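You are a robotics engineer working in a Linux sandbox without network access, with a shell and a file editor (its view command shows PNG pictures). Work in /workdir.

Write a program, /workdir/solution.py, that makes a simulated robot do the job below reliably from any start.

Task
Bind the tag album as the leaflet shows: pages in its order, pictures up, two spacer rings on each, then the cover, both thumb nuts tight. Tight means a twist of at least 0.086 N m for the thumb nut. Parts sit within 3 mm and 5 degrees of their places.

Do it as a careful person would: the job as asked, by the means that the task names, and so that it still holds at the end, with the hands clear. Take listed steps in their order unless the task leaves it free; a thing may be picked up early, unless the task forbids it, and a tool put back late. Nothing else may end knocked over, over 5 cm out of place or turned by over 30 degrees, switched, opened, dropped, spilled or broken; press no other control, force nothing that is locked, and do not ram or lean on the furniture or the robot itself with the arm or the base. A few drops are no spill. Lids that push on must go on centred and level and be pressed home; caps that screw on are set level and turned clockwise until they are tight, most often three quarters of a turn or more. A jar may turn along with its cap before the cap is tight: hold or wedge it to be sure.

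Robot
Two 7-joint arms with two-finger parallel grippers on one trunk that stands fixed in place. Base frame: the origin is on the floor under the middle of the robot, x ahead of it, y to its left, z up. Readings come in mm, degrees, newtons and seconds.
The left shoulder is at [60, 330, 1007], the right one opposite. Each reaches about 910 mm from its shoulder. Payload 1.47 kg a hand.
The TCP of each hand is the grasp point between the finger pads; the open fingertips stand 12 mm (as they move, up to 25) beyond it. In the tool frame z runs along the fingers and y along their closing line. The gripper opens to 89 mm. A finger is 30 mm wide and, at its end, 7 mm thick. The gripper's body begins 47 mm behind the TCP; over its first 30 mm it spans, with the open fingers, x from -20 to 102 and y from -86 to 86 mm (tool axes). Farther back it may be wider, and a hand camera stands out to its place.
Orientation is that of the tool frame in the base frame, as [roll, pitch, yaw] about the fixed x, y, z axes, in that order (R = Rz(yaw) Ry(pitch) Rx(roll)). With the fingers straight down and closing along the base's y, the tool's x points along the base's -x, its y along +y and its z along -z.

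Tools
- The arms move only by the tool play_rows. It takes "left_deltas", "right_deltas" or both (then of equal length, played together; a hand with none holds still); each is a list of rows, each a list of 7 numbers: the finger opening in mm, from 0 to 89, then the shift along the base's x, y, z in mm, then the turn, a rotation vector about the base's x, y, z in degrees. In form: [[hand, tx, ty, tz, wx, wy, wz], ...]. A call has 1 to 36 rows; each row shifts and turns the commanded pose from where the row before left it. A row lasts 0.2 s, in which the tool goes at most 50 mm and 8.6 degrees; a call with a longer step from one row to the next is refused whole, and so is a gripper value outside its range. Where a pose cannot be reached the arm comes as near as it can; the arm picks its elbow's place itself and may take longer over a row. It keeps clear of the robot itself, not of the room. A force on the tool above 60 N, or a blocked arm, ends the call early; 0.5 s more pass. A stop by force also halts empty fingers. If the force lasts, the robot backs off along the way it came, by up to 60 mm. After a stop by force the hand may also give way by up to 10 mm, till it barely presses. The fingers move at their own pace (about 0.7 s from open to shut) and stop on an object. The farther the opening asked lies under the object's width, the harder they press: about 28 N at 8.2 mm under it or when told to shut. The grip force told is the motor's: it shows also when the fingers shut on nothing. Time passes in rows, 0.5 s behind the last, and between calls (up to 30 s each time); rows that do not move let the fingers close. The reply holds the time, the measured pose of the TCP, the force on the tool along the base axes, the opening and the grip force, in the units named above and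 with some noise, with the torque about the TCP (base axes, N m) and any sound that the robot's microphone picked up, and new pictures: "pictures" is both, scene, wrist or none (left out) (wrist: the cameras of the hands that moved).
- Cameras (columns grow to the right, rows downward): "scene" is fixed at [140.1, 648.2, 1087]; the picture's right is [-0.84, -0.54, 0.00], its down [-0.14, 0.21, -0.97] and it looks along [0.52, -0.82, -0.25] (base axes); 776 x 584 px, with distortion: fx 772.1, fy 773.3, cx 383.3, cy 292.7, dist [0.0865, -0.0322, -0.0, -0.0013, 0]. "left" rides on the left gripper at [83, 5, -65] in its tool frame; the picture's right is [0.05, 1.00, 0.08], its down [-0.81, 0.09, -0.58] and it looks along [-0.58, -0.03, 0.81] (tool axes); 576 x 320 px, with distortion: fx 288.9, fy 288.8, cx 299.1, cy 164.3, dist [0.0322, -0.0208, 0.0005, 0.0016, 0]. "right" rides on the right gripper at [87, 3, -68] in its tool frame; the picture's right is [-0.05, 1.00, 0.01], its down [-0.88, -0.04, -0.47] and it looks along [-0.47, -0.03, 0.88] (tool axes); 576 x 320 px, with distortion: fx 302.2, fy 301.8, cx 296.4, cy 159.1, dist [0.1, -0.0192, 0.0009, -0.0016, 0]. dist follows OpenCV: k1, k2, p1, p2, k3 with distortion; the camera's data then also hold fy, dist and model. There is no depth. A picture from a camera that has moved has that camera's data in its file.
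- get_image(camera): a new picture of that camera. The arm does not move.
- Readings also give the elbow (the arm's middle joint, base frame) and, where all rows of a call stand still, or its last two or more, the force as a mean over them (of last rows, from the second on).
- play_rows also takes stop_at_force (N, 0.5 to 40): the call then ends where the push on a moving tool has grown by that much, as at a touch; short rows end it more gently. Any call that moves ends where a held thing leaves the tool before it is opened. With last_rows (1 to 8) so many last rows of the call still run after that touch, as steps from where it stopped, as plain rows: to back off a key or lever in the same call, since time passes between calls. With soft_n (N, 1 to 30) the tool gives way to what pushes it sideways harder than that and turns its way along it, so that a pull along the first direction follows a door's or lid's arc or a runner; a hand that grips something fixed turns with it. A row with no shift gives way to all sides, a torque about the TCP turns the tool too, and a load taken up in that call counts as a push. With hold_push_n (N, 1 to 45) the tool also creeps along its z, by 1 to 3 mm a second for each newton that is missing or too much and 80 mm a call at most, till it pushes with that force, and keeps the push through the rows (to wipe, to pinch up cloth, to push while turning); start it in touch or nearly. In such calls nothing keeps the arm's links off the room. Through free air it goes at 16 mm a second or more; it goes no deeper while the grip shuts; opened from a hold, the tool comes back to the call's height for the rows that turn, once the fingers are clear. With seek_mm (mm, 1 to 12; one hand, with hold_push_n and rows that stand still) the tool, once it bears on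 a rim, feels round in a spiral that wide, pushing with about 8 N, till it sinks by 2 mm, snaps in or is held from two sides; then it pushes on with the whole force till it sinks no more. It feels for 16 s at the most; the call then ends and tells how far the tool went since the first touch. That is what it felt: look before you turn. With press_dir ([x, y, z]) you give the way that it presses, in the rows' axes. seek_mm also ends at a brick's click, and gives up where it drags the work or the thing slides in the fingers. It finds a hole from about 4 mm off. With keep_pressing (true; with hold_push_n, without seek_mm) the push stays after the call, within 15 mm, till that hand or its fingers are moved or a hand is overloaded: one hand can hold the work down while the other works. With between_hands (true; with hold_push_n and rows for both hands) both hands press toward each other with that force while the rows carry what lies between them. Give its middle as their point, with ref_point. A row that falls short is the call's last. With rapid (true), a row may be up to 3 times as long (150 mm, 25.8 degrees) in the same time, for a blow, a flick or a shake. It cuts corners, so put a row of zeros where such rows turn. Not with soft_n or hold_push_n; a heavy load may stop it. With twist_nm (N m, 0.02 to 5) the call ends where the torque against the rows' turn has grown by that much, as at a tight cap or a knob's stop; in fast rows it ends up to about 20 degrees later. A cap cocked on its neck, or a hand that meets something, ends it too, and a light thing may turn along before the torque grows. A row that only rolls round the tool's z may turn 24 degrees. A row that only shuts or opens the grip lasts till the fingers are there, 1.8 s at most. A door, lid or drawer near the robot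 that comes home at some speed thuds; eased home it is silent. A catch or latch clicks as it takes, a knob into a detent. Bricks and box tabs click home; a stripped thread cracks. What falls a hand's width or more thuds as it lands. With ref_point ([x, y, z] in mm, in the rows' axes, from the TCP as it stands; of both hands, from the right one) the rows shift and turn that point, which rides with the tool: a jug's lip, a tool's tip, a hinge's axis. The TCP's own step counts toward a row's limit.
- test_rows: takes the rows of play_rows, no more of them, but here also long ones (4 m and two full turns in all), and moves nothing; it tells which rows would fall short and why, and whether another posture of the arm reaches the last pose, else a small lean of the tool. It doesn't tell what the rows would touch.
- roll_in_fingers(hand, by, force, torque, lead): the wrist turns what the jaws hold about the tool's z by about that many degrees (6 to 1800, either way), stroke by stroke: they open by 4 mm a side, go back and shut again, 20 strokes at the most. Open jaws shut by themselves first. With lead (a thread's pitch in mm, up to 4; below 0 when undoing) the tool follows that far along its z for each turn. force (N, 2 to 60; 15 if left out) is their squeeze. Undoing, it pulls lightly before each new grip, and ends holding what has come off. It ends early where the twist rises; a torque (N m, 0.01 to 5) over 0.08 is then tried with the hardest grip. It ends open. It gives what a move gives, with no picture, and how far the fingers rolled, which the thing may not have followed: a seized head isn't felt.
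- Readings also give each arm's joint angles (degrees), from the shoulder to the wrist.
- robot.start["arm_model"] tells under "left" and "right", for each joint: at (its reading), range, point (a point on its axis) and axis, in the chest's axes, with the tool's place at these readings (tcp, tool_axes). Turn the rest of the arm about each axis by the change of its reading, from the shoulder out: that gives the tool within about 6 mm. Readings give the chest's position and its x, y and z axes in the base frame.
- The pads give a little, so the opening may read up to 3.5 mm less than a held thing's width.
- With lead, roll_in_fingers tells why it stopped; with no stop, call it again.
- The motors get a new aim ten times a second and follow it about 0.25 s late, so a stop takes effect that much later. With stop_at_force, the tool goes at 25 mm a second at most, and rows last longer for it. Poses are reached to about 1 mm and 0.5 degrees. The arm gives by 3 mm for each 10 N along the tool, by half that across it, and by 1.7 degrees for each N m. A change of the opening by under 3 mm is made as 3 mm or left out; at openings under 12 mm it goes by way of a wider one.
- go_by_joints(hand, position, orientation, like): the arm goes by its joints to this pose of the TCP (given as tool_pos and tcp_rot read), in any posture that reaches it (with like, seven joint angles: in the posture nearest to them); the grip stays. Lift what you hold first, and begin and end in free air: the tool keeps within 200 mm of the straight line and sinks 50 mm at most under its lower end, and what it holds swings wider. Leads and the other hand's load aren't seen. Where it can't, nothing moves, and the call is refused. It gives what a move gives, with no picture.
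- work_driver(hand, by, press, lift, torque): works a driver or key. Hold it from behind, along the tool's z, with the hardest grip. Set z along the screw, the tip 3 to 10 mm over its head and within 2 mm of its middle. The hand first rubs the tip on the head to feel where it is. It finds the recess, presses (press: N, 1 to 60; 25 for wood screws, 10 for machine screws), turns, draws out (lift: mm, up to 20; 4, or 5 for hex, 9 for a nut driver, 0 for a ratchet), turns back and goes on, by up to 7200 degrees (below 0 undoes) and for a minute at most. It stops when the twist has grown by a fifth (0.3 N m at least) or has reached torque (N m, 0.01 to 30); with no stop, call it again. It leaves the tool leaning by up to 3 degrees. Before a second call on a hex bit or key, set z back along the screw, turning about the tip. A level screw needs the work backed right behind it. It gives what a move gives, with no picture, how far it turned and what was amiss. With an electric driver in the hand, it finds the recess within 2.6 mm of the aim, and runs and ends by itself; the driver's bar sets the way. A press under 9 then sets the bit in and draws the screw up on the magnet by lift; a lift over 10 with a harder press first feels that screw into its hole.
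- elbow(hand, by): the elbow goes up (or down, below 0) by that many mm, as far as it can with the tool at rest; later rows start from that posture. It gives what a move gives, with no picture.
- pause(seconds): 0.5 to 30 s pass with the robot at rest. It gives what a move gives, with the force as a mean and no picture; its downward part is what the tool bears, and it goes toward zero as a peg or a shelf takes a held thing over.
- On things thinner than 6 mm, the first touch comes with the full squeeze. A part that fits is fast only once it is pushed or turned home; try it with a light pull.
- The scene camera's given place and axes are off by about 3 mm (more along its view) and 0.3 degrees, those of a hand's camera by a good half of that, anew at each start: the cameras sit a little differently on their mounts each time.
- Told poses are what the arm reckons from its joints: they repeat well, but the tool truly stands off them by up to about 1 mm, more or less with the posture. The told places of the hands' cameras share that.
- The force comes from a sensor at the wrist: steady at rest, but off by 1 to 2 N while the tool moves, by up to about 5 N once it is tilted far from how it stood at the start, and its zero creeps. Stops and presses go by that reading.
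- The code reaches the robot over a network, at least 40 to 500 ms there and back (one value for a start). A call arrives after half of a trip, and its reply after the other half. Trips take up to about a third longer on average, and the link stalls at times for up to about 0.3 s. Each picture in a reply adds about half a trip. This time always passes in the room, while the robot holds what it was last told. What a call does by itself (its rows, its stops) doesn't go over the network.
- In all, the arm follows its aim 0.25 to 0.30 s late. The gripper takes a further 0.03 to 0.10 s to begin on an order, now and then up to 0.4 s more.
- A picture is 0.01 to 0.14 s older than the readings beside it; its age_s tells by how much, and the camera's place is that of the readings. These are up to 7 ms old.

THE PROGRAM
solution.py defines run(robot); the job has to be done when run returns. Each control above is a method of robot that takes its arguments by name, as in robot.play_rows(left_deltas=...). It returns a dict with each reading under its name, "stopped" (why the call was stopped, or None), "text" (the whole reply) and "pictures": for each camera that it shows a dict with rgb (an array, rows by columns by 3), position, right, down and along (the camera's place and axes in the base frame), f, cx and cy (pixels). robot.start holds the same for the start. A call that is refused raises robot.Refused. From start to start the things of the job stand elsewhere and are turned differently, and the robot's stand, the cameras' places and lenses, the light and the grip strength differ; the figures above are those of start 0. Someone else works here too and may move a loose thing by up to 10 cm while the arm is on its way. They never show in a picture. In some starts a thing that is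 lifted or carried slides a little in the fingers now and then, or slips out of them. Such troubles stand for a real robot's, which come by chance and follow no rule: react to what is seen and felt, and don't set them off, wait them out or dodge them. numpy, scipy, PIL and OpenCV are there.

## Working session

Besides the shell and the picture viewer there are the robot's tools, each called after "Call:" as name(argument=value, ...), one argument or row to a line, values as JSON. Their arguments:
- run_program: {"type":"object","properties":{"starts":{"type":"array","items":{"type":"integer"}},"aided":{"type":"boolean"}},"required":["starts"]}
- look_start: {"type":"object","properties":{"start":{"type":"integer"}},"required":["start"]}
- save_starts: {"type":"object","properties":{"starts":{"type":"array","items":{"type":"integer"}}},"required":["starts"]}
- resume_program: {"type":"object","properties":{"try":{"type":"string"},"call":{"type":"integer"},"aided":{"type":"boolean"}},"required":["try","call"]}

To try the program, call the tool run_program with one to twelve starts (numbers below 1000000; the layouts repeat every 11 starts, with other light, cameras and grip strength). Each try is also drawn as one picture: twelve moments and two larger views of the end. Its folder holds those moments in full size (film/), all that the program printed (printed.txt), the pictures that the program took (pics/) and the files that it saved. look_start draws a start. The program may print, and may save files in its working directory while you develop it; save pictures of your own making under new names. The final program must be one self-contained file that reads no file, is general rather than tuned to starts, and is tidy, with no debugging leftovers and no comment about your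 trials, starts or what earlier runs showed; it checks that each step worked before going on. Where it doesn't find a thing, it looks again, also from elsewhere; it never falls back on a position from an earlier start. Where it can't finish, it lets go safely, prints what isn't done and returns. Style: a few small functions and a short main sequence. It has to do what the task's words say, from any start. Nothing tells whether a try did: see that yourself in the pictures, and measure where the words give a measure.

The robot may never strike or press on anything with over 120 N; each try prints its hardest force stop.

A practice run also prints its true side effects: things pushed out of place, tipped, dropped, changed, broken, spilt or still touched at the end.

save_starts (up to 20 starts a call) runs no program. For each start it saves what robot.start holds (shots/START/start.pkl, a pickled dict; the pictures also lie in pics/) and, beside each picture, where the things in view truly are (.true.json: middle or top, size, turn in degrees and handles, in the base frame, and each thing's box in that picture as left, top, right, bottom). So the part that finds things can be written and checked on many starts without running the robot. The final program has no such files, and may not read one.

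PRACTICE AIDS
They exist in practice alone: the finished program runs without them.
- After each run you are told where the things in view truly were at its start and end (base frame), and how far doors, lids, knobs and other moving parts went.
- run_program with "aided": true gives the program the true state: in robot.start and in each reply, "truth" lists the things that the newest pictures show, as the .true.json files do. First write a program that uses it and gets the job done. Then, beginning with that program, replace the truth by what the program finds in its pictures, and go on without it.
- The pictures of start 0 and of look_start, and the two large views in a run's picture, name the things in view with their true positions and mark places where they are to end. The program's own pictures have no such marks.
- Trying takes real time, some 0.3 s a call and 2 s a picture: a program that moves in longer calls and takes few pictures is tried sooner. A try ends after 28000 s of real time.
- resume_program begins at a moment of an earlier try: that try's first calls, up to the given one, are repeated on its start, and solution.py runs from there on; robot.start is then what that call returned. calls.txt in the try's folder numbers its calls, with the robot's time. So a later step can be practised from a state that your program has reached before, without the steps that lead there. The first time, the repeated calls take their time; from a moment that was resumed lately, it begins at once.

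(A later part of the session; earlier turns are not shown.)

```bash
cd /workdir; wc -l src/*.py solution.py; cat src/d_act.py
```

```text
   184 src/a2_arm.py
   230 src/a_core.py
   261 src/b_see.py
   289 src/c_plan.py
    73 src/core0.py
   366 src/d_act.py
    21 src/exp1.py
    27 src/exp2.py
    19 src/exp3.py
    14 src/exp4.py
    20 src/exp5.py
   194 src/old_a_core.py
   135 src/old_b_see.py
    63 src/z_dev.py
  1393 solution.py
  3289 total


# ---------------------------------------------------------------- handling

TIGHT = 0.11  # N m; the task asks for 0.086


def examine(bench, arm, part, T, grip=None, read=refit):
    """Corrects the pose of a part from close by, with the tool turned as in the pose."""
    bench.park(but=arm)
    body, margin, (top, _) = part.looks[0][0], (6, 6, 0), bench.top
    screens = [top.corners] if part.corners[:, 2].max() < top.at[2] else []
    read(arm.study(carry(part.pose, box(body.min(0) - margin, body.max(0) + margin)), T, grip, screens), part)


def look_for(bench, arm, part, T, read):
    """Examines a part, and again from two other sides if it does not show clearly."""
    with suppress(NotThere):
        return examine(bench, arm, part, T, 60, partial(read, least=0.7))
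    with suppress(NotThere):
        return examine(bench, arm, part, arm.easy(part.at) @ pose(turn=UP * 45), 60, partial(read, least=0.65))
    return examine(bench, arm, part, arm.easy(part.at) @ pose(turn=UP * -45), 60, partial(read, least=0.5))


def see_held(arm, views):
    """Finds how a card sits in the fingers, and blanks out the held part in the views."""
    part = arm.held
    part.pose = arm.tool @ arm.hold
    if not part.round:
        refit(views[-1:], part)
        arm.hold = inv(views[-1].tool) @ part.pose
    for view in views:
        view.hide(carry(view.tool @ arm.hold, part.body * 1.03))


def reach(bench, arm, part, T, grip):
    """Looks at a part from close by and lowers the fingers beside it, to the pose as corrected by that look."""
    relative = inv(part.pose) @ T
    examine(bench, arm, part, T, grip)
    above = raised(part.pose @ relative, 15)
    arm.settle(above, above[:3, 3])
    short = arm.feel(-15 * UP)
    if short > 2.5:
        bench.bumps.append(carry(arm.tool, hand_points(arm.grip)[[0, 13, 126, 139]]))
        raise Trouble(f"something is in the way beside the {part.name}")
    if short:
        arm.move(raised(arm.aim, 1))


def grasp(bench, arm, part, pick):
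    reach(bench, arm, part, pick, part.width + 9)
    arm.move(grip=part.width - 10, rest=2)
    arm.held, arm.hold, arm.taken_at = part, inv(arm.tool) @ part.pose, arm.aim
    arm.hold[1, 3] = 0


def take(bench, arm, part, pick):
    grasp(bench, arm, part, pick)
    arm.move(raised(arm.aim, 15), step=5)


def release(arm):
    arm.held = None
    arm.move(grip=arm.width + 9, rest=2)
    arm.rise()


def set_down(arm, put):
    above = raised(put, 12)
    arm.move(*arm.route(above))
    if arm.feel(-16 * UP):
        arm.move(raised(arm.aim, 0.5))
    arm.held.pose = arm.tool @ arm.hold
    release(arm)


def probe(bench, arm, onto, offset):
    """Lowers the held part over the posts, shifted by the offset; returns how far it stays above the pose."""
    part = arm.held
    above = bench.album @ pose(offset + UP * (ENTRY + 5)) @ onto
    arm.settle(above @ inv(arm.hold), carry(above, part.hole))
    way, step = {"ring": (8, 1.2), "nut": (8, 0.6)}.get(part.name, (6, 1.2))
    arm.feel(-(ENTRY + way) * bench.album[:3, 2], step)
    see_held(arm, [] if part.round else [arm.look()])
    dbg('THREAD', part.name, offset, round(bench.miss(part, onto)[2], 1))
    return bench.miss(part, onto)[2]


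def aim_at_posts(bench, arm, onto):
    """Looks at the posts past the held part, and again if the album does not seem to lie level at its height."""
    for _ in range(3):
        panel = carry(bench.top[0].pose, box((-25, -23, PAGE), (66, 23, PAGE)))
        views = arm.study(np.r_[panel, np.repeat(bench.tips, 15, 0)], bench.album @ onto @ inv(arm.hold))
        see_held(arm, views)
        bench.find_posts(views)
        if abs(bench.album[2, 3] - np.median(bench.levels)) < 1.5 and tilt(bench.album) < 1.5:
            return
        dbg('AGAIN', bench.album[2, 3] - np.median(bench.levels), tilt(bench.album))


def thread(bench, arm, onto):
    """Brings the held card or ring onto the posts, to that pose in the album's frame, feeling round if need be."""
    name, near, far = arm.held.name, circles((1.1, 0)), circles((2.1, 0))
    for offsets in (near[::6], np.r_[near[3::6], far[::3]]):
        aim_at_posts(bench, arm, onto)
        if any(probe(bench, arm, onto, offset) < (-1.2 if name == "ring" else 1.8) for offset in (0, *offsets)):
            return
    raise Trouble(f"the {name} does not go onto its post")


def seat_nut(bench, arm, onto):
    """Feels for the place where the held nut sinks deeper than beside its hole, and presses it onto the thread."""
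    beside = probe(bench, arm, onto, (4.5, 0, 0))
    for offset in (0, *circles((1.1, 0))[::6], *circles((2.1, 0))[3::6]):
        if probe(bench, arm, onto, offset) < beside - 0.7:
            break
    arm.move(rest=4, hold_push_n=8, press_dir=[0, 0, -1])
    release(arm)


def lower_home(bench, arm, place):
    """Takes the held part down the posts as far as the fingers have room, and lets it go."""
    part = arm.held
    room = bench.relief(part)(arm.tool, np.r_[hand_points(part.width), hand_points(part.width + 9)])
    way = min(room, carry(inv(bench.album @ place), part.corners)[:, 2].min()) - 2
    dbg('lower', room, way, (inv(bench.album @ place) @ part.pose)[:3, 3])
    if way > 1:
        arm.feel(-way * bench.album[:3, 2])
    release(arm)


def ease_down(arm, part, by, radius):
    """Pushes down a ring or card that has caught on the posts, and rubs it in small circles if it stays."""
    spot = carry(part.pose, (0 if part.round else 20, 0, part.body[:, 2].max()))
    arm.move(grip=9)
    arm.settle(touching(spot + UP * 6, arm.easy(spot), 9), spot)
    dbg('EASE', part.name, radius)
    if arm.feel(-(by + 6) * UP):
        arm.move(*[pose(shift) @ arm.aim for shift in circles((radius / 2, -0.7), (radius, -1.5))[::4]])
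    arm.rise()


def hold_album(bench, arm):
    """Presses a hand on the cover's far part, leaning away from the posts, so that the album cannot turn."""
    spot, away = carry(bench.top[0].pose, np.array([-35, 0, COVER]) * bench.size), azimuth(-bench.album[:3, 0])
    leans = [pose(turn=30 * toward(away + 90 + arm.side * by)) @ attitude(away - 25 * arm.side) for by in (20, 40, 60)]
    arm.move(grip=0)
    arm.press(min((touching(spot, T, 0) for T in leans), key=arm.strain))


def tighten(bench, nut, place):
    """Turns the nut on its post clockwise, stroke by stroke, till it is tight; the other hand holds the album."""
    arm, (pitch, headings) = bench.turner, plan_stroke(bench, place)
    grasp(bench, arm, nut, pose(nut.at, UP * headings[0]) @ round_grasp(nut, pitch, 10))
    at = np.r_[arm.aim[:2, 3], (bench.album @ place)[2, 3] + round_grasp(nut, pitch, 10.5 * nut.size)[2, 3]]
    shut, wide = nut.width - 10, nut.width + 7

    def turned(heading):
        return pose(at) @ attitude(heading, pitch)

    def stroke(twist):
        return arm.play([(shut, turned(heading)) for heading in headings[2::2]], rapid=True, twist_nm=twist)

    def idle_twist(heading):
        arm.move(arm.aim, turned(heading), grip=wide, rest=2)
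        return arm.twist

    def resists():
        """Takes a new grip and makes a stroke; tells whether the nut has stopped it."""
        done = np.argmin([norm(turned(heading) - arm.aim) for heading in headings])
        back = [arm.aim, *map(turned, headings[:done + 1:4][::-1]), turned(headings[0])]
        arm.play([(wide, T) for T in back] + [(shut, back[-1])], rapid=True)
        return stroke(max(idle + TIGHT - arm.twist, 0.04))

    hold_album(bench, next(other for other in bench.arms if other is not arm))
    stroke(TIGHT)
    idle = max(idle_twist(headings[-1]), idle_twist(headings[0]))
    if not any(resists() and resists() for _ in range(int(10 * 360 / np.ptp(headings)))):
        raise Trouble("the nut does not get tight")
    release(arm)
    for other in bench.arms:
        other.rise()
    examine(bench, arm, bench.top[0], arm.aim)
    bench.follow_top()


def draw_nearer(bench, card, by=25):
    """Draws a card along its rails toward the robot, after any card that lies in its way."""
    arm = bench.nearest(card.at)
    heading = arm.outward(card.at)
    far = card.pose[:3, 1] * np.sign(card.pose[:3, 1] @ toward(heading))
    for other in bench.loose_cards:
        room = (card.at - other.at) @ far - card.width - 17
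        if -card.width < room < by and apart(card.at, other.at) < 130:
            draw_nearer(bench, other, by - room + 3)
    reach(bench, arm, card, plan_hook(bench, arm, card, far), HOOK_OPENING)
    pull = -by * toward(rail_heading(card, bench.loose_cards, heading))
    dbg('DRAG', card.name[:2], pull[:2].round(), round(180 - tilt(arm.aim)))
    arm.move(pose(pull - 6 * far + 3 * UP) @ arm.aim, step=3)
    arm.rise()
    card.pose = pose(pull) @ card.pose
    examine(bench, arm, card, arm.aim)


def ready_card(bench, card, place):
    """Sees to it that a card lies where a hand can take it to the posts, and returns the plan for that."""
    for _ in range(7):
        with suppress(OutOfReach):
            return plan_binding(bench, card, place)
        try:
            arm, pick, put = plan_relay(bench, card, place)
        except OutOfReach:
            draw_nearer(bench, card)
        else:
            dbg('NUTMOVE relay')
            take(bench, arm, card, pick)
            set_down(arm, put)
            examine(bench, arm, card, put)
    raise Trouble(f"the {card.name} stays out of reach")


def ready_nut(bench, nut, place):
    """Sees to it that a nut stands on its hole on the table, within reach, and returns the plan to take it."""
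    bench.wanted = nut.at
    for _ in range(7):
        arm = bench.nearest(nut.at)
        look_for(bench, arm, nut, arm.easy(nut.at), read_nut)
        upright = tilt(nut.pose) < 45
        if upright and nut.at[2] < bench.table + 12:
            with suppress(OutOfReach):
                return plan_binding(bench, nut, place)
        try:
            arm, pick, put = plan_nut_move(bench, nut, tip=not upright)
        except OutOfReach:
            arm, pick, put = plan_nut_move(bench, nut, tip=False)
        dbg('NUTMOVE', round(tilt(nut.pose)))
        with suppress(NotThere):
            take(bench, arm, nut, pick)
            set_down(arm, put)
    raise Trouble("a nut does not stay upright")


def let_go(bench):
    """Puts down what the hands hold, unless it is on the posts, and takes them away."""
    for arm in bench.arms:
        if arm.clear_level and arm.aim is not arm.home:
            with suppress(Trouble):
                arm.rise() if arm.held and not bench.threaded else release(arm)
    bench.park()
    for arm in bench.arms:
        if arm.held:
            set_down(arm, plan_return(bench, arm))
            arm.go_home()


# ---------------------------------------------------------------- the job

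TRIES_A_STEP = 6


def steps(size):
    """The parts in the leaflet's order, each with its place in the album."""
    for number, card in enumerate(LEAFLET + ["front cover"]):
        level = COVER + number * PAGE
        yield card, pose(UP * level * size)
        name, above = ("ring", SHEET) if card in LEAFLET else ("nut", COVER + NUT / 2)
        for hole in HOLES:
            yield name, pose((hole + UP * (level + above)) * size)


def choose(bench, name, place):
    """A loose part of that name, made ready to be taken, and the plan for it."""
    parts = [part for part in bench.loose_cards + bench.rings + bench.nuts if part.name == name]
    if not parts:
        raise Trouble(f"no {name} is in sight")
    part, bench.wanted = parts[0], parts[0].at
    return part, {"ring": plan_binding, "nut": ready_nut}.get(name, ready_card)(bench, part, place)


def fetch(bench, name, place):
    """Takes a loose part of that name and threads it on the posts."""
    bench.threaded = None
    part, (arm, pick, put) = choose(bench, name, place)
    onto = inv(bench.album) @ put @ inv(pick) @ part.pose
    take(bench, arm, part, pick)
    bench.rings, bench.nuts = ([other for other in parts if other is not part] for parts in (bench.rings, bench.nuts))
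    if name == "nut":
        aim_at_posts(bench, arm, onto)
        bench.threaded = arm, put
        seat_nut(bench, arm, onto)
    else:
        thread(bench, arm, onto)
        bench.threaded = arm, put
        lower_home(bench, arm, place)


def sight_threaded(bench, name, place):
    """The part that was last threaded, in its place or caught under the threads."""
    (arm, put), part = bench.threaded, Part(name, bench.album @ place, bench.size)
    rise = max((POST - THREAD) * bench.size - place[2, 3], 0)
    caught = raised(part.pose, rise) @ about(part.hole, (0, 0 if part.round else -np.degrees(rise / 140), 0))
    look_for(bench, arm, part, put, partial(refit, or_at=[caught]))
    if norm(bench.miss(part, place)[:2]) > 5:
        raise NotThere(f"the {name} lies beside the posts")
    return part


def on_posts(bench, name, place):
    """The part that was last threaded, eased down if need be; None if it is not on the posts."""
    with suppress(NotThere):
        part = bench.threaded and sight_threaded(bench, name, place)
        for radius in (1.5, 2, 2.5):
            if part and name != "nut" and bench.miss(part, place)[2] > 3.2:
                ease_down(bench.threaded[0], part, bench.miss(part, place)[2], radius)
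                part = sight_threaded(bench, name, place)
        return part


def bind(bench, name, place):
    """Adds a part to the album, going on from where a trouble has left it, and checks how it sits."""
    part = on_posts(bench, name, place)
    if not part:
        fetch(bench, name, place)
        part = on_posts(bench, name, place)
    if part and name == "nut":
        tighten(bench, part, place)
        part = on_posts(bench, name, place)
    if not part:
        raise Trouble(f"the {name} is not on the posts")
    miss, turn = bench.miss(part, place), turn_of(inv(bench.album) @ part.pose)
    dbg('BOUND', name, miss, turn)
    if norm(miss[:2]) > 3 or miss[2] > 3.2 or not part.round and norm(turn) > 3:
        raise Trouble(f"the {name} does not sit in its place")
    if not part.round:
        bench.cards[name], bench.skew = part, turn[2]
    bench.bound.append((name, place))
    bench.threaded = None


def work(bench):
    """Looks over the table, gets the nuts out of the way and binds the parts that are still loose."""
    let_go(bench)
    bench.survey()
    todo = list(steps(bench.size))[len(bench.bound) - 1:]
    if len(bench.bound) == 1:
        for nut in bench.nuts[:2]:
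            with suppress(OutOfReach, NotThere):
                ready_nut(bench, nut, todo[-1][1])
    for name, place in todo:
        bind(bench, name, place)


def run(robot):
    bench, names, setbacks = Bench(robot), [name for name, _ in steps(1)], []
    while len(bench.bound) <= len(names) and setbacks.count(len(bench.bound)) < TRIES_A_STEP:
        try:
            work(bench)
        except (Trouble, robot.Refused) as trouble:
            print(f"Trouble: {trouble}")
            dbg('TROUBLE', trouble, '\n', traceback.format_exc()[-900:])
            setbacks.append(len(bench.bound))
            bench.duds.append(bench.wanted)
    with suppress(Trouble, robot.Refused):
        let_go(bench)
    left = names[len(bench.bound) - 1:]
    print("Not done: " + ", ".join(left) if left else "The album is bound.")
```

```bash
cd /workdir; cat src/b_see.py
```

```text
# ---------------------------------------------------------------- fitting shapes to pictures

def outline(view, T, body):
    """Points along the outline that a convex body has in the view, their pixels and outward normals."""
    p = carry(inv(view.camera) @ T, body)
    loop = cv2.convexHull(np.float32(p[:, :2] / np.maximum(p[:, 2:], 1)), returnPoints=False).ravel()
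    corners = body[np.r_[loop, loop[0]]]
    run = np.r_[0, np.cumsum(norm(np.diff(view.pixels(carry(T, corners)), axis=0), axis=1))]
    marks = np.linspace(0, run[-1], int(np.clip(run[-1] / 2, 8, 300)))
    points = np.stack([np.interp(marks, run, c) for c in corners.T], -1)
    normals = np.diff(view.pixels(carry(T, points)), axis=0)[:, ::-1] * (1, -1)
    points = (points[1:] + points[:-1]) / 2
    return points, view.pixels(carry(T, points)), normals / (norm(normals, axis=1, keepdims=True) + 1e-9)


def edges(view, pixels, normals, polarity, reach):
    """The nearest clear edge along each normal, and its contrast from 0 to 1 (NaN where out of sight)."""
    steps = np.arange(-reach - 1, reach + 1.1, 0.5)
    profile = view.sample(pixels[:, None] + normals[:, None] * steps[:, None])
    inner, outer = profile[:, :-2] + 10, profile[:, 2:] + 10
    strength = norm(inner - outer, axis=2) / (1.7 * profile.mean((1, 2))[:, None] + 25)
    if polarity:
        strength = np.minimum(strength, np.log(inner / outer) @ polarity)
    before, here, after, steps = strength[:, :-2], strength[:, 1:-1], strength[:, 2:], steps[2:-2]
    peaks = (here * (here > before) * (here >= after)).clip(0)
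    best = np.arange(len(here)), np.argmax(peaks / (1 + (steps / reach) ** 2), axis=1)
    nudge = (after - before)[best] / np.maximum(2 * here - before - after, 1e-6)[best] / 4
    offset = steps[best[1]] + np.nan_to_num(nudge).clip(-0.25, 0.25)
    return pixels + normals * offset[:, None], np.minimum(peaks[best] / 0.08, 1)


def fit(views, shape, start, give, reaches=(6, 3, 2, 1.5)):
    """Moves a shape from the start until its outlines lie on the edges in the views.

    give tells how far it may be off: in x, y and z, about these axes, and in scale.
    Returns its pose, the share of its outlines that is matched, and its scale.
    """
    give, x = np.pad(np.array(give, float), (0, 7 - len(give))), np.zeros(7)

    def placed(x):
        return start @ pose(give[:3] * x[:3], give[3:6] * x[3:6]), 1 + give[6] * x[6]

    def misses(x):
        T, scale = placed(x)
        return np.concatenate([((view.pixels(carry(T, points * scale)) - found) * normals).sum(1)
                               for view, points, normals, found, _ in matches])

    for reach in reaches:
        (T, scale), matches = placed(x), []
        for view, (body, polarity) in product(views, shape):
            if np.ptp(body[:, 2]) or carry(inv(T), view.eye)[2] * body[0, 2] > body[0, 2] ** 2:
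                points, pixels, normals = outline(view, T, body * scale)
                matches.append((view, points / scale, normals, *edges(view, pixels, normals, polarity, reach)))
        contrast, miss, step = np.concatenate([m[4] for m in matches]), misses(x), np.zeros(7)
        slopes = np.stack([(misses(x + d) - miss) * 100 if d @ give else 0 * miss for d in np.eye(7) / 100], -1)
        for tolerance in reach * np.array([2, 1, 0.5, 0.3, 0.3]):
            weighted = slopes.T * np.nan_to_num(contrast) ** 2 / (1 + ((miss + slopes @ step) / tolerance) ** 2)
            step = -np.linalg.solve(weighted @ slopes + 4 * np.eye(7), weighted @ miss + 4 * x)
        x = x + step
    matched = np.nansum(np.minimum(2 * contrast, 1) * (abs(miss + slopes @ step) < 0.53 * reach))
    T, scale = placed(x)
    return T, matched / max(np.isfinite(contrast).sum(), min(0.3 * len(contrast), 60)), scale


def calibrate(views):
    """Finds how a camera truly sits on its hand from where its views show the open fingertips."""
    first = views[0]
    blend = View(first.arm, first.picture)
    blend.image = cv2.GaussianBlur(np.float32(np.mean([view.picture["rgb"] for view in views], 0)), (0, 0), 0.6)
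    tip = np.vstack([grid((-x, x), first.opening / 2 + np.array([0.6, 7.4]), [z])
                     for x, z in ((15.5, 0), (15.5, 9.3), (14.8, 11), (13, 11.8))])
    fingers = [(tip, DARKER), (tip * (1, -1, 1), DARKER)]
    seen, matched, _ = fit([blend], fingers, first.tool, (4, 4, 4), (20, 12, 6, 3, 2, 1.5))
    if matched < 0.4:
        raise Trouble(f"the {first.arm.name} camera does not show its fingers")
    first.arm.mount_error = inv(first.told) @ first.tool @ inv(seen) @ first.camera


# ---------------------------------------------------------------- finding the parts

MAP = np.dstack(np.meshgrid(range(350, 1050, 2), range(-750, 750, 2), 0))


def from_above(view, z):
    """The picture laid onto the level z: its colours, the places of its cells and their spacing."""
    middle = on_level(view.eye, view.eye + view.camera[:3, 2], z)
    cell = norm(middle - view.eye) / 300
    places = middle + cell * np.dstack([*np.mgrid[-300:301, -300:301], np.zeros((601, 601))])
    return view.colours(places), places, cell


def white_panels(view):
    """Light oblongs in the view, each as pose, length and width on a level 300 mm below the camera."""
    image, places, cell = from_above(view, view.eye[2] - 300)
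    white = np.nan_to_num((image / view.white).min(2), nan=9)
    for level in np.geomspace(0.2, 1.2, 14):
        for contour in cv2.findContours(np.uint8(white > level), cv2.RETR_LIST, cv2.CHAIN_APPROX_SIMPLE)[0]:
            area = -cv2.contourArea(contour, True) * cell ** 2
            if 1600 < area < 9000:
                centre, (a, b), angle = cv2.minAreaRect(np.float32(places[contour[:, 0, 1], contour[:, 0, 0], :2]))
                if area > 0.93 * a * b and 2 < max(a, b) / min(a, b) < 2.75:
                    yield pose((*centre, places[0, 0, 2]), UP * (angle + 90 * (b > a))), max(a, b), min(a, b)


def card_sightings(view):
    """Each card in the view: its name, the way from the camera to it if it were of size 1, and its heading."""
    for panel, length, width in white_panels(view):
        def tint(xs, ys=(-0.2, 0, 0.2), rank=50):
            return view.tint(carry(panel, grid(xs, ys, [0]) * (length, width, 0)), rank)

        along = np.linspace(-0.4, 0.4, 15)
        white, margin = tint(along, (-0.47, -0.45, -0.43, 0.43, 0.45, 0.47), 75), tint((-0.55, -0.54, 0.54, 0.55))
        looks = np.r_[margin / white / (margin / white).max(), tint(along)[1] / white[1]]
        name = min(TINTS, key=lambda name: norm(looks - TINTS[name]))
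        if not norm(looks - TINTS[name]) < 0.5:
            continue
        if name == "cover":
            name = "back cover" if length > 2.37 * width else "front cover"
        card, (inset, _) = BODIES[name][0], LOOKS[name][0]
        middle, span = inset.mean(0), np.ptp(inset[:, 0])
        hole_end = (card[:, 0].max() - middle[0] - np.array([4, 6, 8])) / span
        ahead, behind = (np.nan_to_num(norm(np.log(tint(end * hole_end) / margin)), nan=0.5) for end in (1, -1))
        if abs(ahead - behind) > 0.2:
            panel = panel @ pose(turn=UP * 180 * (behind < ahead))
            yield name, (panel[:3, 3] - view.eye) * span / length - panel[:3, :3] @ middle, azimuth(panel[:3, 0])


def find_cards(views, size):
    """The cards that the views show, by name; their size, unless known, is that at which the views agree."""
    seen, fitted = {name: {} for name in LOOKS}, {}
    for view in views:
        for name, way, heading in card_sightings(view):
            seen[name][view] = way, heading
    sizes = [norm(a.eye - b.eye) / norm(sightings[a][0] - sightings[b][0]) for sightings in seen.values()
             for a, b in product(sightings, repeat=2) if norm(a.eye - b.eye) > 50]
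    if not (size or sizes):
        raise Trouble("no cards are in sight")
    size, give = size or np.median(sizes), (5, 5, 5, 2, 2, 3, 0 if size else 0.02)
    for name, sightings in seen.items():
        guesses = [pose(view.eye + size * way, UP * heading) for view, (way, heading) in sightings.items()]
        fits = [fit(list(sightings), Part(name, guess, size).looks, guess, give)
                for guess in guesses if guess[:, 0] @ sum(guesses)[:, 0] > 0.5]
        if fits:
            fitted[name] = max(fits, key=lambda result: result[1])
    size *= np.median([scale for _, _, scale in fitted.values()] or 1)
    return {name: Part(name, T, size) for name, (T, matched, _) in fitted.items() if matched > 0.3}


def roundness(view, z, radius):
    """How clearly the view shows a circle of about that radius round each place on the level z."""
    image, places, cell = from_above(view, z)
    slope = np.gradient(image, axis=0) + 1j * np.gradient(image, axis=1)
    grain = np.nan_to_num((slope ** 2).mean(2) * (image.mean(2) + 15) ** -2)
    grain /= abs(grain) + 0.03 ** 2
    around = (np.arange(-20, 21)[:, None] + 1j * np.arange(-20, 21)) * cell
    rim = np.exp(-((abs(around) - radius) / 1.2) ** 2 + 2j * np.angle(around))
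    return sum(cv2.filter2D(np.float32(f(grain)), -1, f(rim)) for f in (np.real, np.imag)) / abs(rim).sum(), places


def round_spots(views, table, top, size):
    """Places between the two levels where the views agree on something round, and how clearly; the clearest first."""
    z = table + 15
    maps = {view: roundness(view, z, 8.4 * size) for view in views}
    spots = np.array([[on_level(view.eye, place, level) for level in np.arange(table + 3, top, 3)]
                      for view, (score, places) in maps.items()
                      for place in places[(score > 0.42) & (score == ndimage.maximum_filter(score, 13))]])
    total, weights, kept = 0, 0.05, []
    for view, (score, places) in maps.items() if len(spots) else ():
        cells = (on_level(view.eye, spots, z) - places[0, 0]) / np.ptp(places[:2, 0, 0])
        weight = ((spots - view.eye)[..., 2] / norm(spots - view.eye, axis=2)) ** 10
        weight *= np.isfinite(view.colours(spots[:, :, None] + circles((9, 0))[::6])).all((2, 3))
        total += weight * ndimage.map_coordinates(ndimage.maximum_filter(score, 3), cells.T[:2], order=1).T
        weights += weight
    for clear, ray in sorted(zip(total / weights, spots), key=lambda pair: -pair[0].max()):
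        if clear.max() > 0.42 and all(apart(ray[clear.argmax()], spot) > 14 for spot, _ in kept):
            kept.append((ray[clear.argmax()], clear.max()))
    return kept


def colouring(views, spot):
    """Of the thing at the spot: how pale it is (brass less than wood, all else more), and how yellow it stands out."""
    steep = sorted((view for view in views if view.shows(spot + circles((7, 0)))), key=lambda v: norm(v.eye - spot))
    inside, outside = (np.vstack([view.colours(spot + points) / view.white + 0.01 for view in steep[:3]]).T
                       for points in (circles((4, 0), (6, 0)), circles((14, 0))))
    green, blue = inside[1:] / inside[0]
    return (np.percentile(blue, 20) + 3 * max(abs(np.median(green) - 0.83) - 0.17, 0),
            np.log(np.median(green / blue) / np.nanmedian(outside[1] / outside[2])))


def find_round_parts(views, spots, size, wood):
    """The rings among the spots, and what may be nuts, the likeliest first; wood is the paleness of a ring."""
    rings, nuts = [], []
    for spot, clear in spots:
        pale, yellow = colouring(views, spot)
        brassy = clear - max(pale / wood, 0.6) + min(yellow, 0.25)
        if clear > 0.66 and 0.78 < pale / wood < 1.4:
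            rings.append(Part("ring", pose(spot - UP * RING), size))
        elif brassy > -0.05:
            nuts.append((brassy, Part("nut", pose(spot - UP * 3), size)))
    return rings, [nut for _, nut in sorted(nuts, key=lambda pair: -pair[0])]


def refit(views, part, least=0.55, or_at=()):
    """Corrects the pose of a part from close views, which have to match at least that share of its outlines."""
    if part.round:
        starts, turns, near = [raised(part.pose, by) for by in (0, -4, 4)], [20 * part.on_its_side], (5, 3, 2, 1.5)
    else:
        starts, turns, near = [part.pose @ pose((by, 0, 0)) for by in (0, -7, 7)], [3, 3, 3], (5, 3, 3)
    fits = [fit(views, part.looks, start, [4, 4, 4, *turns], reaches)
            for start in (*starts, *or_at) for reaches in (near, (14, 9, *near))]
    best = max(matched for _, matched, _ in fits)
    T = next(T for T, matched, _ in fits if matched > best - 0.015)
    dbg('refit', part.name, round(best, 2), (T - part.pose)[:3, 3], turn_of(inv(part.pose) @ T), [v.id for v in views], T[:3, 3]); FITS.append((part.name, part.size, T, best, [v.id for v in views]))
    if best < least:
        raise NotThere(f"the {part.name} is not where it should be")
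    part.pose, part.views = T, views


def read_nut(views, nut, least):
    """Finds out whether a nut stands or lies, and which end has the hole."""
    starts = [pose(nut.at + UP * by, (turn, 0, 0)) for by in (-4, 0, 4) for turn in (0, 180)]
    starts += [pose(nut.at, UP * heading) @ pose(turn=(0, 90, 0)) for heading in range(0, 360, 30)]
    nut.pose = max((fit(views, nut.looks, start, (4, 4, 4, 20 * (abs(start[2, 2]) < 0.5)), (10, 6, 4, 3, 2, 1.5))
                    for start in starts), key=lambda result: result[1])[0]
    hole_in_top = 0
    for view in views:
        facing = nut.pose[:3, 2] @ (view.eye - nut.at) / norm(view.eye - nut.at)
        middle, rim = (view.tint(carry(nut.pose, circles((radius, np.sign(facing) * NUT / 2)) * nut.size), 25).sum()
                       for radius in (1.3, 4.8))
        hole_in_top += np.nan_to_num(0.9 - middle / rim).clip(-0.15, 0.3) * facing ** 3
    if hole_in_top > 0:
        nut.pose = nut.pose @ pose(turn=(0, 180, 0))
    dbg('read_nut', nut.at, nut.pose[:3, 2], hole_in_top)
    refit(views, nut, least)
    gloss = [np.ptp(np.log(view.colours(nut.at + circles((1.5, 6), (3, 6))) + 15), axis=0).max() for view in views]
    if np.nanprod(gloss) < 0.1:
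        raise NotThere("what was taken for a nut is not of metal")


def cluttered(views, z):
    """For each cell of the table's map, whether no view shows the bare table through it at the level z."""
    bare = np.zeros(MAP.shape[:2], bool)
    for view in views:
        shade = np.log((view.colours(MAP + UP * z) + 4) / (view.white + 4))
        bare |= (np.ptp(shade, axis=2) < 0.08) & (shade[..., 1] > -0.4)
    return ~bare


def rail_heading(card, cards, heading):
    """The direction, near that heading, in which the rails under the card run on between the cards."""
    for view, other in product(card.views, cards):
        view.hide(carry(other.pose, other.body * 1.1))

    def sharpness(angle):
        patch = carry(pose(card.at, UP * angle), grid(range(-80, 50, 2), range(-70, 70, 2), [0]).reshape(-1, 70, 3))
        across = np.vstack([np.diff(np.log(view.colours(patch) + 15), axis=1) for view in card.views])
        return np.sum(np.nansum(across.clip(-0.15, 0.15), axis=0) ** 2)

    return max(heading + np.arange(-35, 36), key=sharpness)
```

```bash
cd /workdir; sed -n 1,150p src/c_plan.py
```

```text
# ---------------------------------------------------------------- what lies where

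class Bench:
    """The arms and what they know of the things on the table."""

    def __init__(self, robot):
        self.arms = [Arm(robot, "left"), Arm(robot, "right")]
        self.size = self.table = self.extent = self.clutter = self.wood = self.album = self.threaded = None
        self.cards, self.rings, self.nuts, self.bumps, self.levels = {}, [], [], [], []
        self.bound, self.skew, self.surveys = [("back cover", pose())], 0, 0
        self.wanted, self.duds = np.zeros(3), []

    @property
    def top(self):
        """The uppermost card of the album and its place in it."""
        name, place = [(name, place) for name, place in self.bound if name in self.cards][-1]
        return self.cards[name], place

    @property
    def loose_cards(self):
        return [card for card in self.cards.values() if card.name not in dict(self.bound)]

    @property
    def hinge(self):
        return HOLES.mean(0) * self.size

    @property
    def tips(self):
        return carry(self.album, (HOLES + UP * POST) * self.size)

    @property
    def turner(self):
        """The arm on the side of the posts."""
        return self.arms[int(self.album[1, 0] < 0)]

    def nearest(self, point):
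        return min(self.arms, key=lambda arm: arm.distance(point))

    def aside(self, point):
        """How far the point is from the album's middle; under 100 on the album."""
        return norm(carry(inv(self.album), point) * (1, 2, 0))

    def miss(self, part, place):
        """How far the holes of a part are from where they would be at that place in the album."""
        return carry(inv(self.album) @ part.pose, part.hole) - carry(place, part.hole)

    def park(self, but=None):
        for arm in self.arms:
            if arm.aim is not arm.home and (arm is not but or arm.wound_up):
                arm.go_home()

    def survey(self):
        """Looks over the whole table, from other places each time, and finds all parts."""
        views, offset = [], 30 * toward(137 * self.surveys) * (self.surveys > 0)
        self.surveys += 1
        for arm in self.arms:
            for y, way in ((470, 1), (280, -1), (90, 1)):
                for x in range(4)[::way]:
                    point = offset + (590 + 100 * x, arm.side * y, arm.shoulder[2] - 250)
                    T = pose(point + UP * (208 - 7 * x)) @ attitude(0, 18 + 6 * x)
                    views.append(arm.look(arm.sighting(point, T, (-0.4, 0, 1)), grip=89))
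            arm.go_home()
            if self.album is None:
                calibrate([view for view in views if view.arm is arm])
        self.take_stock(views)

    def take_stock(self, views):
        cards = find_cards(views, self.size)
        top = [name for name, _ in self.bound if name not in ("ring", "nut")][-1]
        if top not in cards:
            if self.album is None:
                raise Trouble("the back cover is not in sight")
            cards[top] = self.cards[top]
        if self.album is None:
            self.size, self.table = cards[top].size, np.median([card.at[2] for card in cards.values()]) - RAIL
        self.cards, self.clutter = cards, cluttered(views, self.table + 10)
        for card in cards.values():
            self.clutter |= (abs(carry(inv(card.pose), MAP + UP * card.at[2])) < card.body.max(0))[..., :2].all(2)
        self.follow_top()
        spots = [(spot, clear) for spot, clear in round_spots(views, self.table, cards[top].at[2] + 26, self.size)
                 if apart(self.tips, spot).min() > 12 and self.nearest(spot).distance(spot) < 920
                 and (spot[2] < self.table + 35 or self.aside(spot) < 100)]
        self.wood = self.wood or np.median([colouring(views, spot)[0] for spot, _ in spots[:9]])
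        rings, nuts = find_round_parts(views, spots, self.size, self.wood)
        rings.sort(key=lambda ring: self.aside(ring.at))
        self.rings, self.nuts = (sorted(parts, key=lambda part: sum(apart(part.at, dud) < 8 for dud in self.duds))
                                 for parts in (rings, nuts))
        if self.extent is None:
            corners = np.vstack([part.corners for part in [*cards.values(), *rings]])
            self.extent = cv2.convexHull(np.float32(corners[:, :2]))
        dbg('stock', self.size, self.table, {n: c.at for n, c in self.cards.items()}, len(self.rings), [n.at for n in self.nuts])

    def follow_top(self):
        """Takes the album's pose from its top card; a slight turn is likelier that of the card on the posts."""
        card, place = self.top
        if len(self.bound) > 1:
            skew = turn_of(inv(self.album) @ card.pose)[2]
            self.skew += 0.7 * (skew - self.skew) * (abs(skew) < 3)
        self.album = card.pose @ about(self.hinge, -UP * self.skew) @ inv(place)
        self.levels.append(self.album[2, 3])
        for arm in self.arms:
            arm.clear_level = self.tips[:, 2].max() + 22

    def find_posts(self, views):
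        """Corrects the pose of the album from close views of its top card and its posts."""
        refit(views, self.top[0])
        self.follow_top()
        foot = self.top[1][2, 3] / self.size + PAGE
        post = circles((2, foot), (2, POST - 3), (1.3, POST))
        old = self.album
        self.album, m, _ = fit(views, [((post + hole) * self.size, None) for hole in HOLES], self.album,
                         (0.5, 0.5, 0.3), (3, 2, 1.5))
        dbg('posts', m, (inv(old) @ self.album)[:3, 3], carry(self.album, self.hinge + UP * POST * self.size), azimuth(self.album[:3, 0]), self.album[:2, 2] * 57.3)

    def relief(self, without):
        """A function that tells for poses of the tool how far some points that ride with it are above all things."""
        solids = [tip + circles((4.5, 0)) for tip in self.tips if apart(tip, without.at) > 4]
        solids += [carry(self.album, oblong(-101, 101, 100, 0))] + self.bumps
        solids += [ring.at + circles((30, -7)) for ring in self.rings]
        solids += [np.vstack(without.corners[:, None] + circles((5, 0))) * (1, 1, 0)]
        parts = [Part(name, self.album @ place, self.size) for name, place in self.bound]
        for part in parts + self.loose_cards + self.rings + self.nuts[:2]:
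            solids += [carry(part.pose, body * self.size) for body in BODIES[part.name] if part is not without]
        table, corner = min(self.table, without.corners[:, 2].min()), MAP[0, 0]
        clutter = self.clutter & cluttered(without.views, self.table + 10)
        ground = cv2.resize(np.float32(table + RAIL * clutter), None, fx=2, fy=2)
        for solid in sorted(solids, key=lambda solid: solid[:, 2].max()):
            cv2.fillConvexPoly(ground, cv2.convexHull(np.int32((solid - corner)[:, :2])), max(*solid[:, 2], table))
        ground = cv2.blur(cv2.dilate(cv2.erode(ground, np.ones((5, 5))), np.ones((9, 9))), (5, 5))

        def gap(T, points):
            x, y, z = np.moveaxis(T[..., :3, :3] @ points.T + T[..., :3, 3:] - corner[:, None], -2, 0)
            return (z - ground.take(np.ravel_multi_index(np.int32([y, x]), ground.shape, "clip"))).min(-1)

        return gap

    def free_spots(self, part, T, headings=range(0, 360, 15)):
        """The pose of a ring or nut, turned by the headings, at some bare places on the table, with their costs."""
        bare = MAP[::10, ::10][ndimage.distance_transform_edt(~self.clutter, 2)[::10, ::10] > 30] + UP * self.table
        spots = [spot for spot in sorted(bare, key=lambda spot: abs(spot[1]))
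                 if cv2.pointPolygonTest(self.extent, tuple(spot[:2]), False) > 0 and apart(self.tips, spot).min() > 110
                 and all(apart(spot, nut.at) > 45 for nut in self.nuts[:2] if nut is not part)]
        if not spots:
            raise OutOfReach("there is no room on the table")
        return [(pose(spot, UP * heading) @ T, ramp(self.turner.distance(spot), 600, 800))
                for spot in spots[::len(spots) // 30 + 1] for heading in headings]
```

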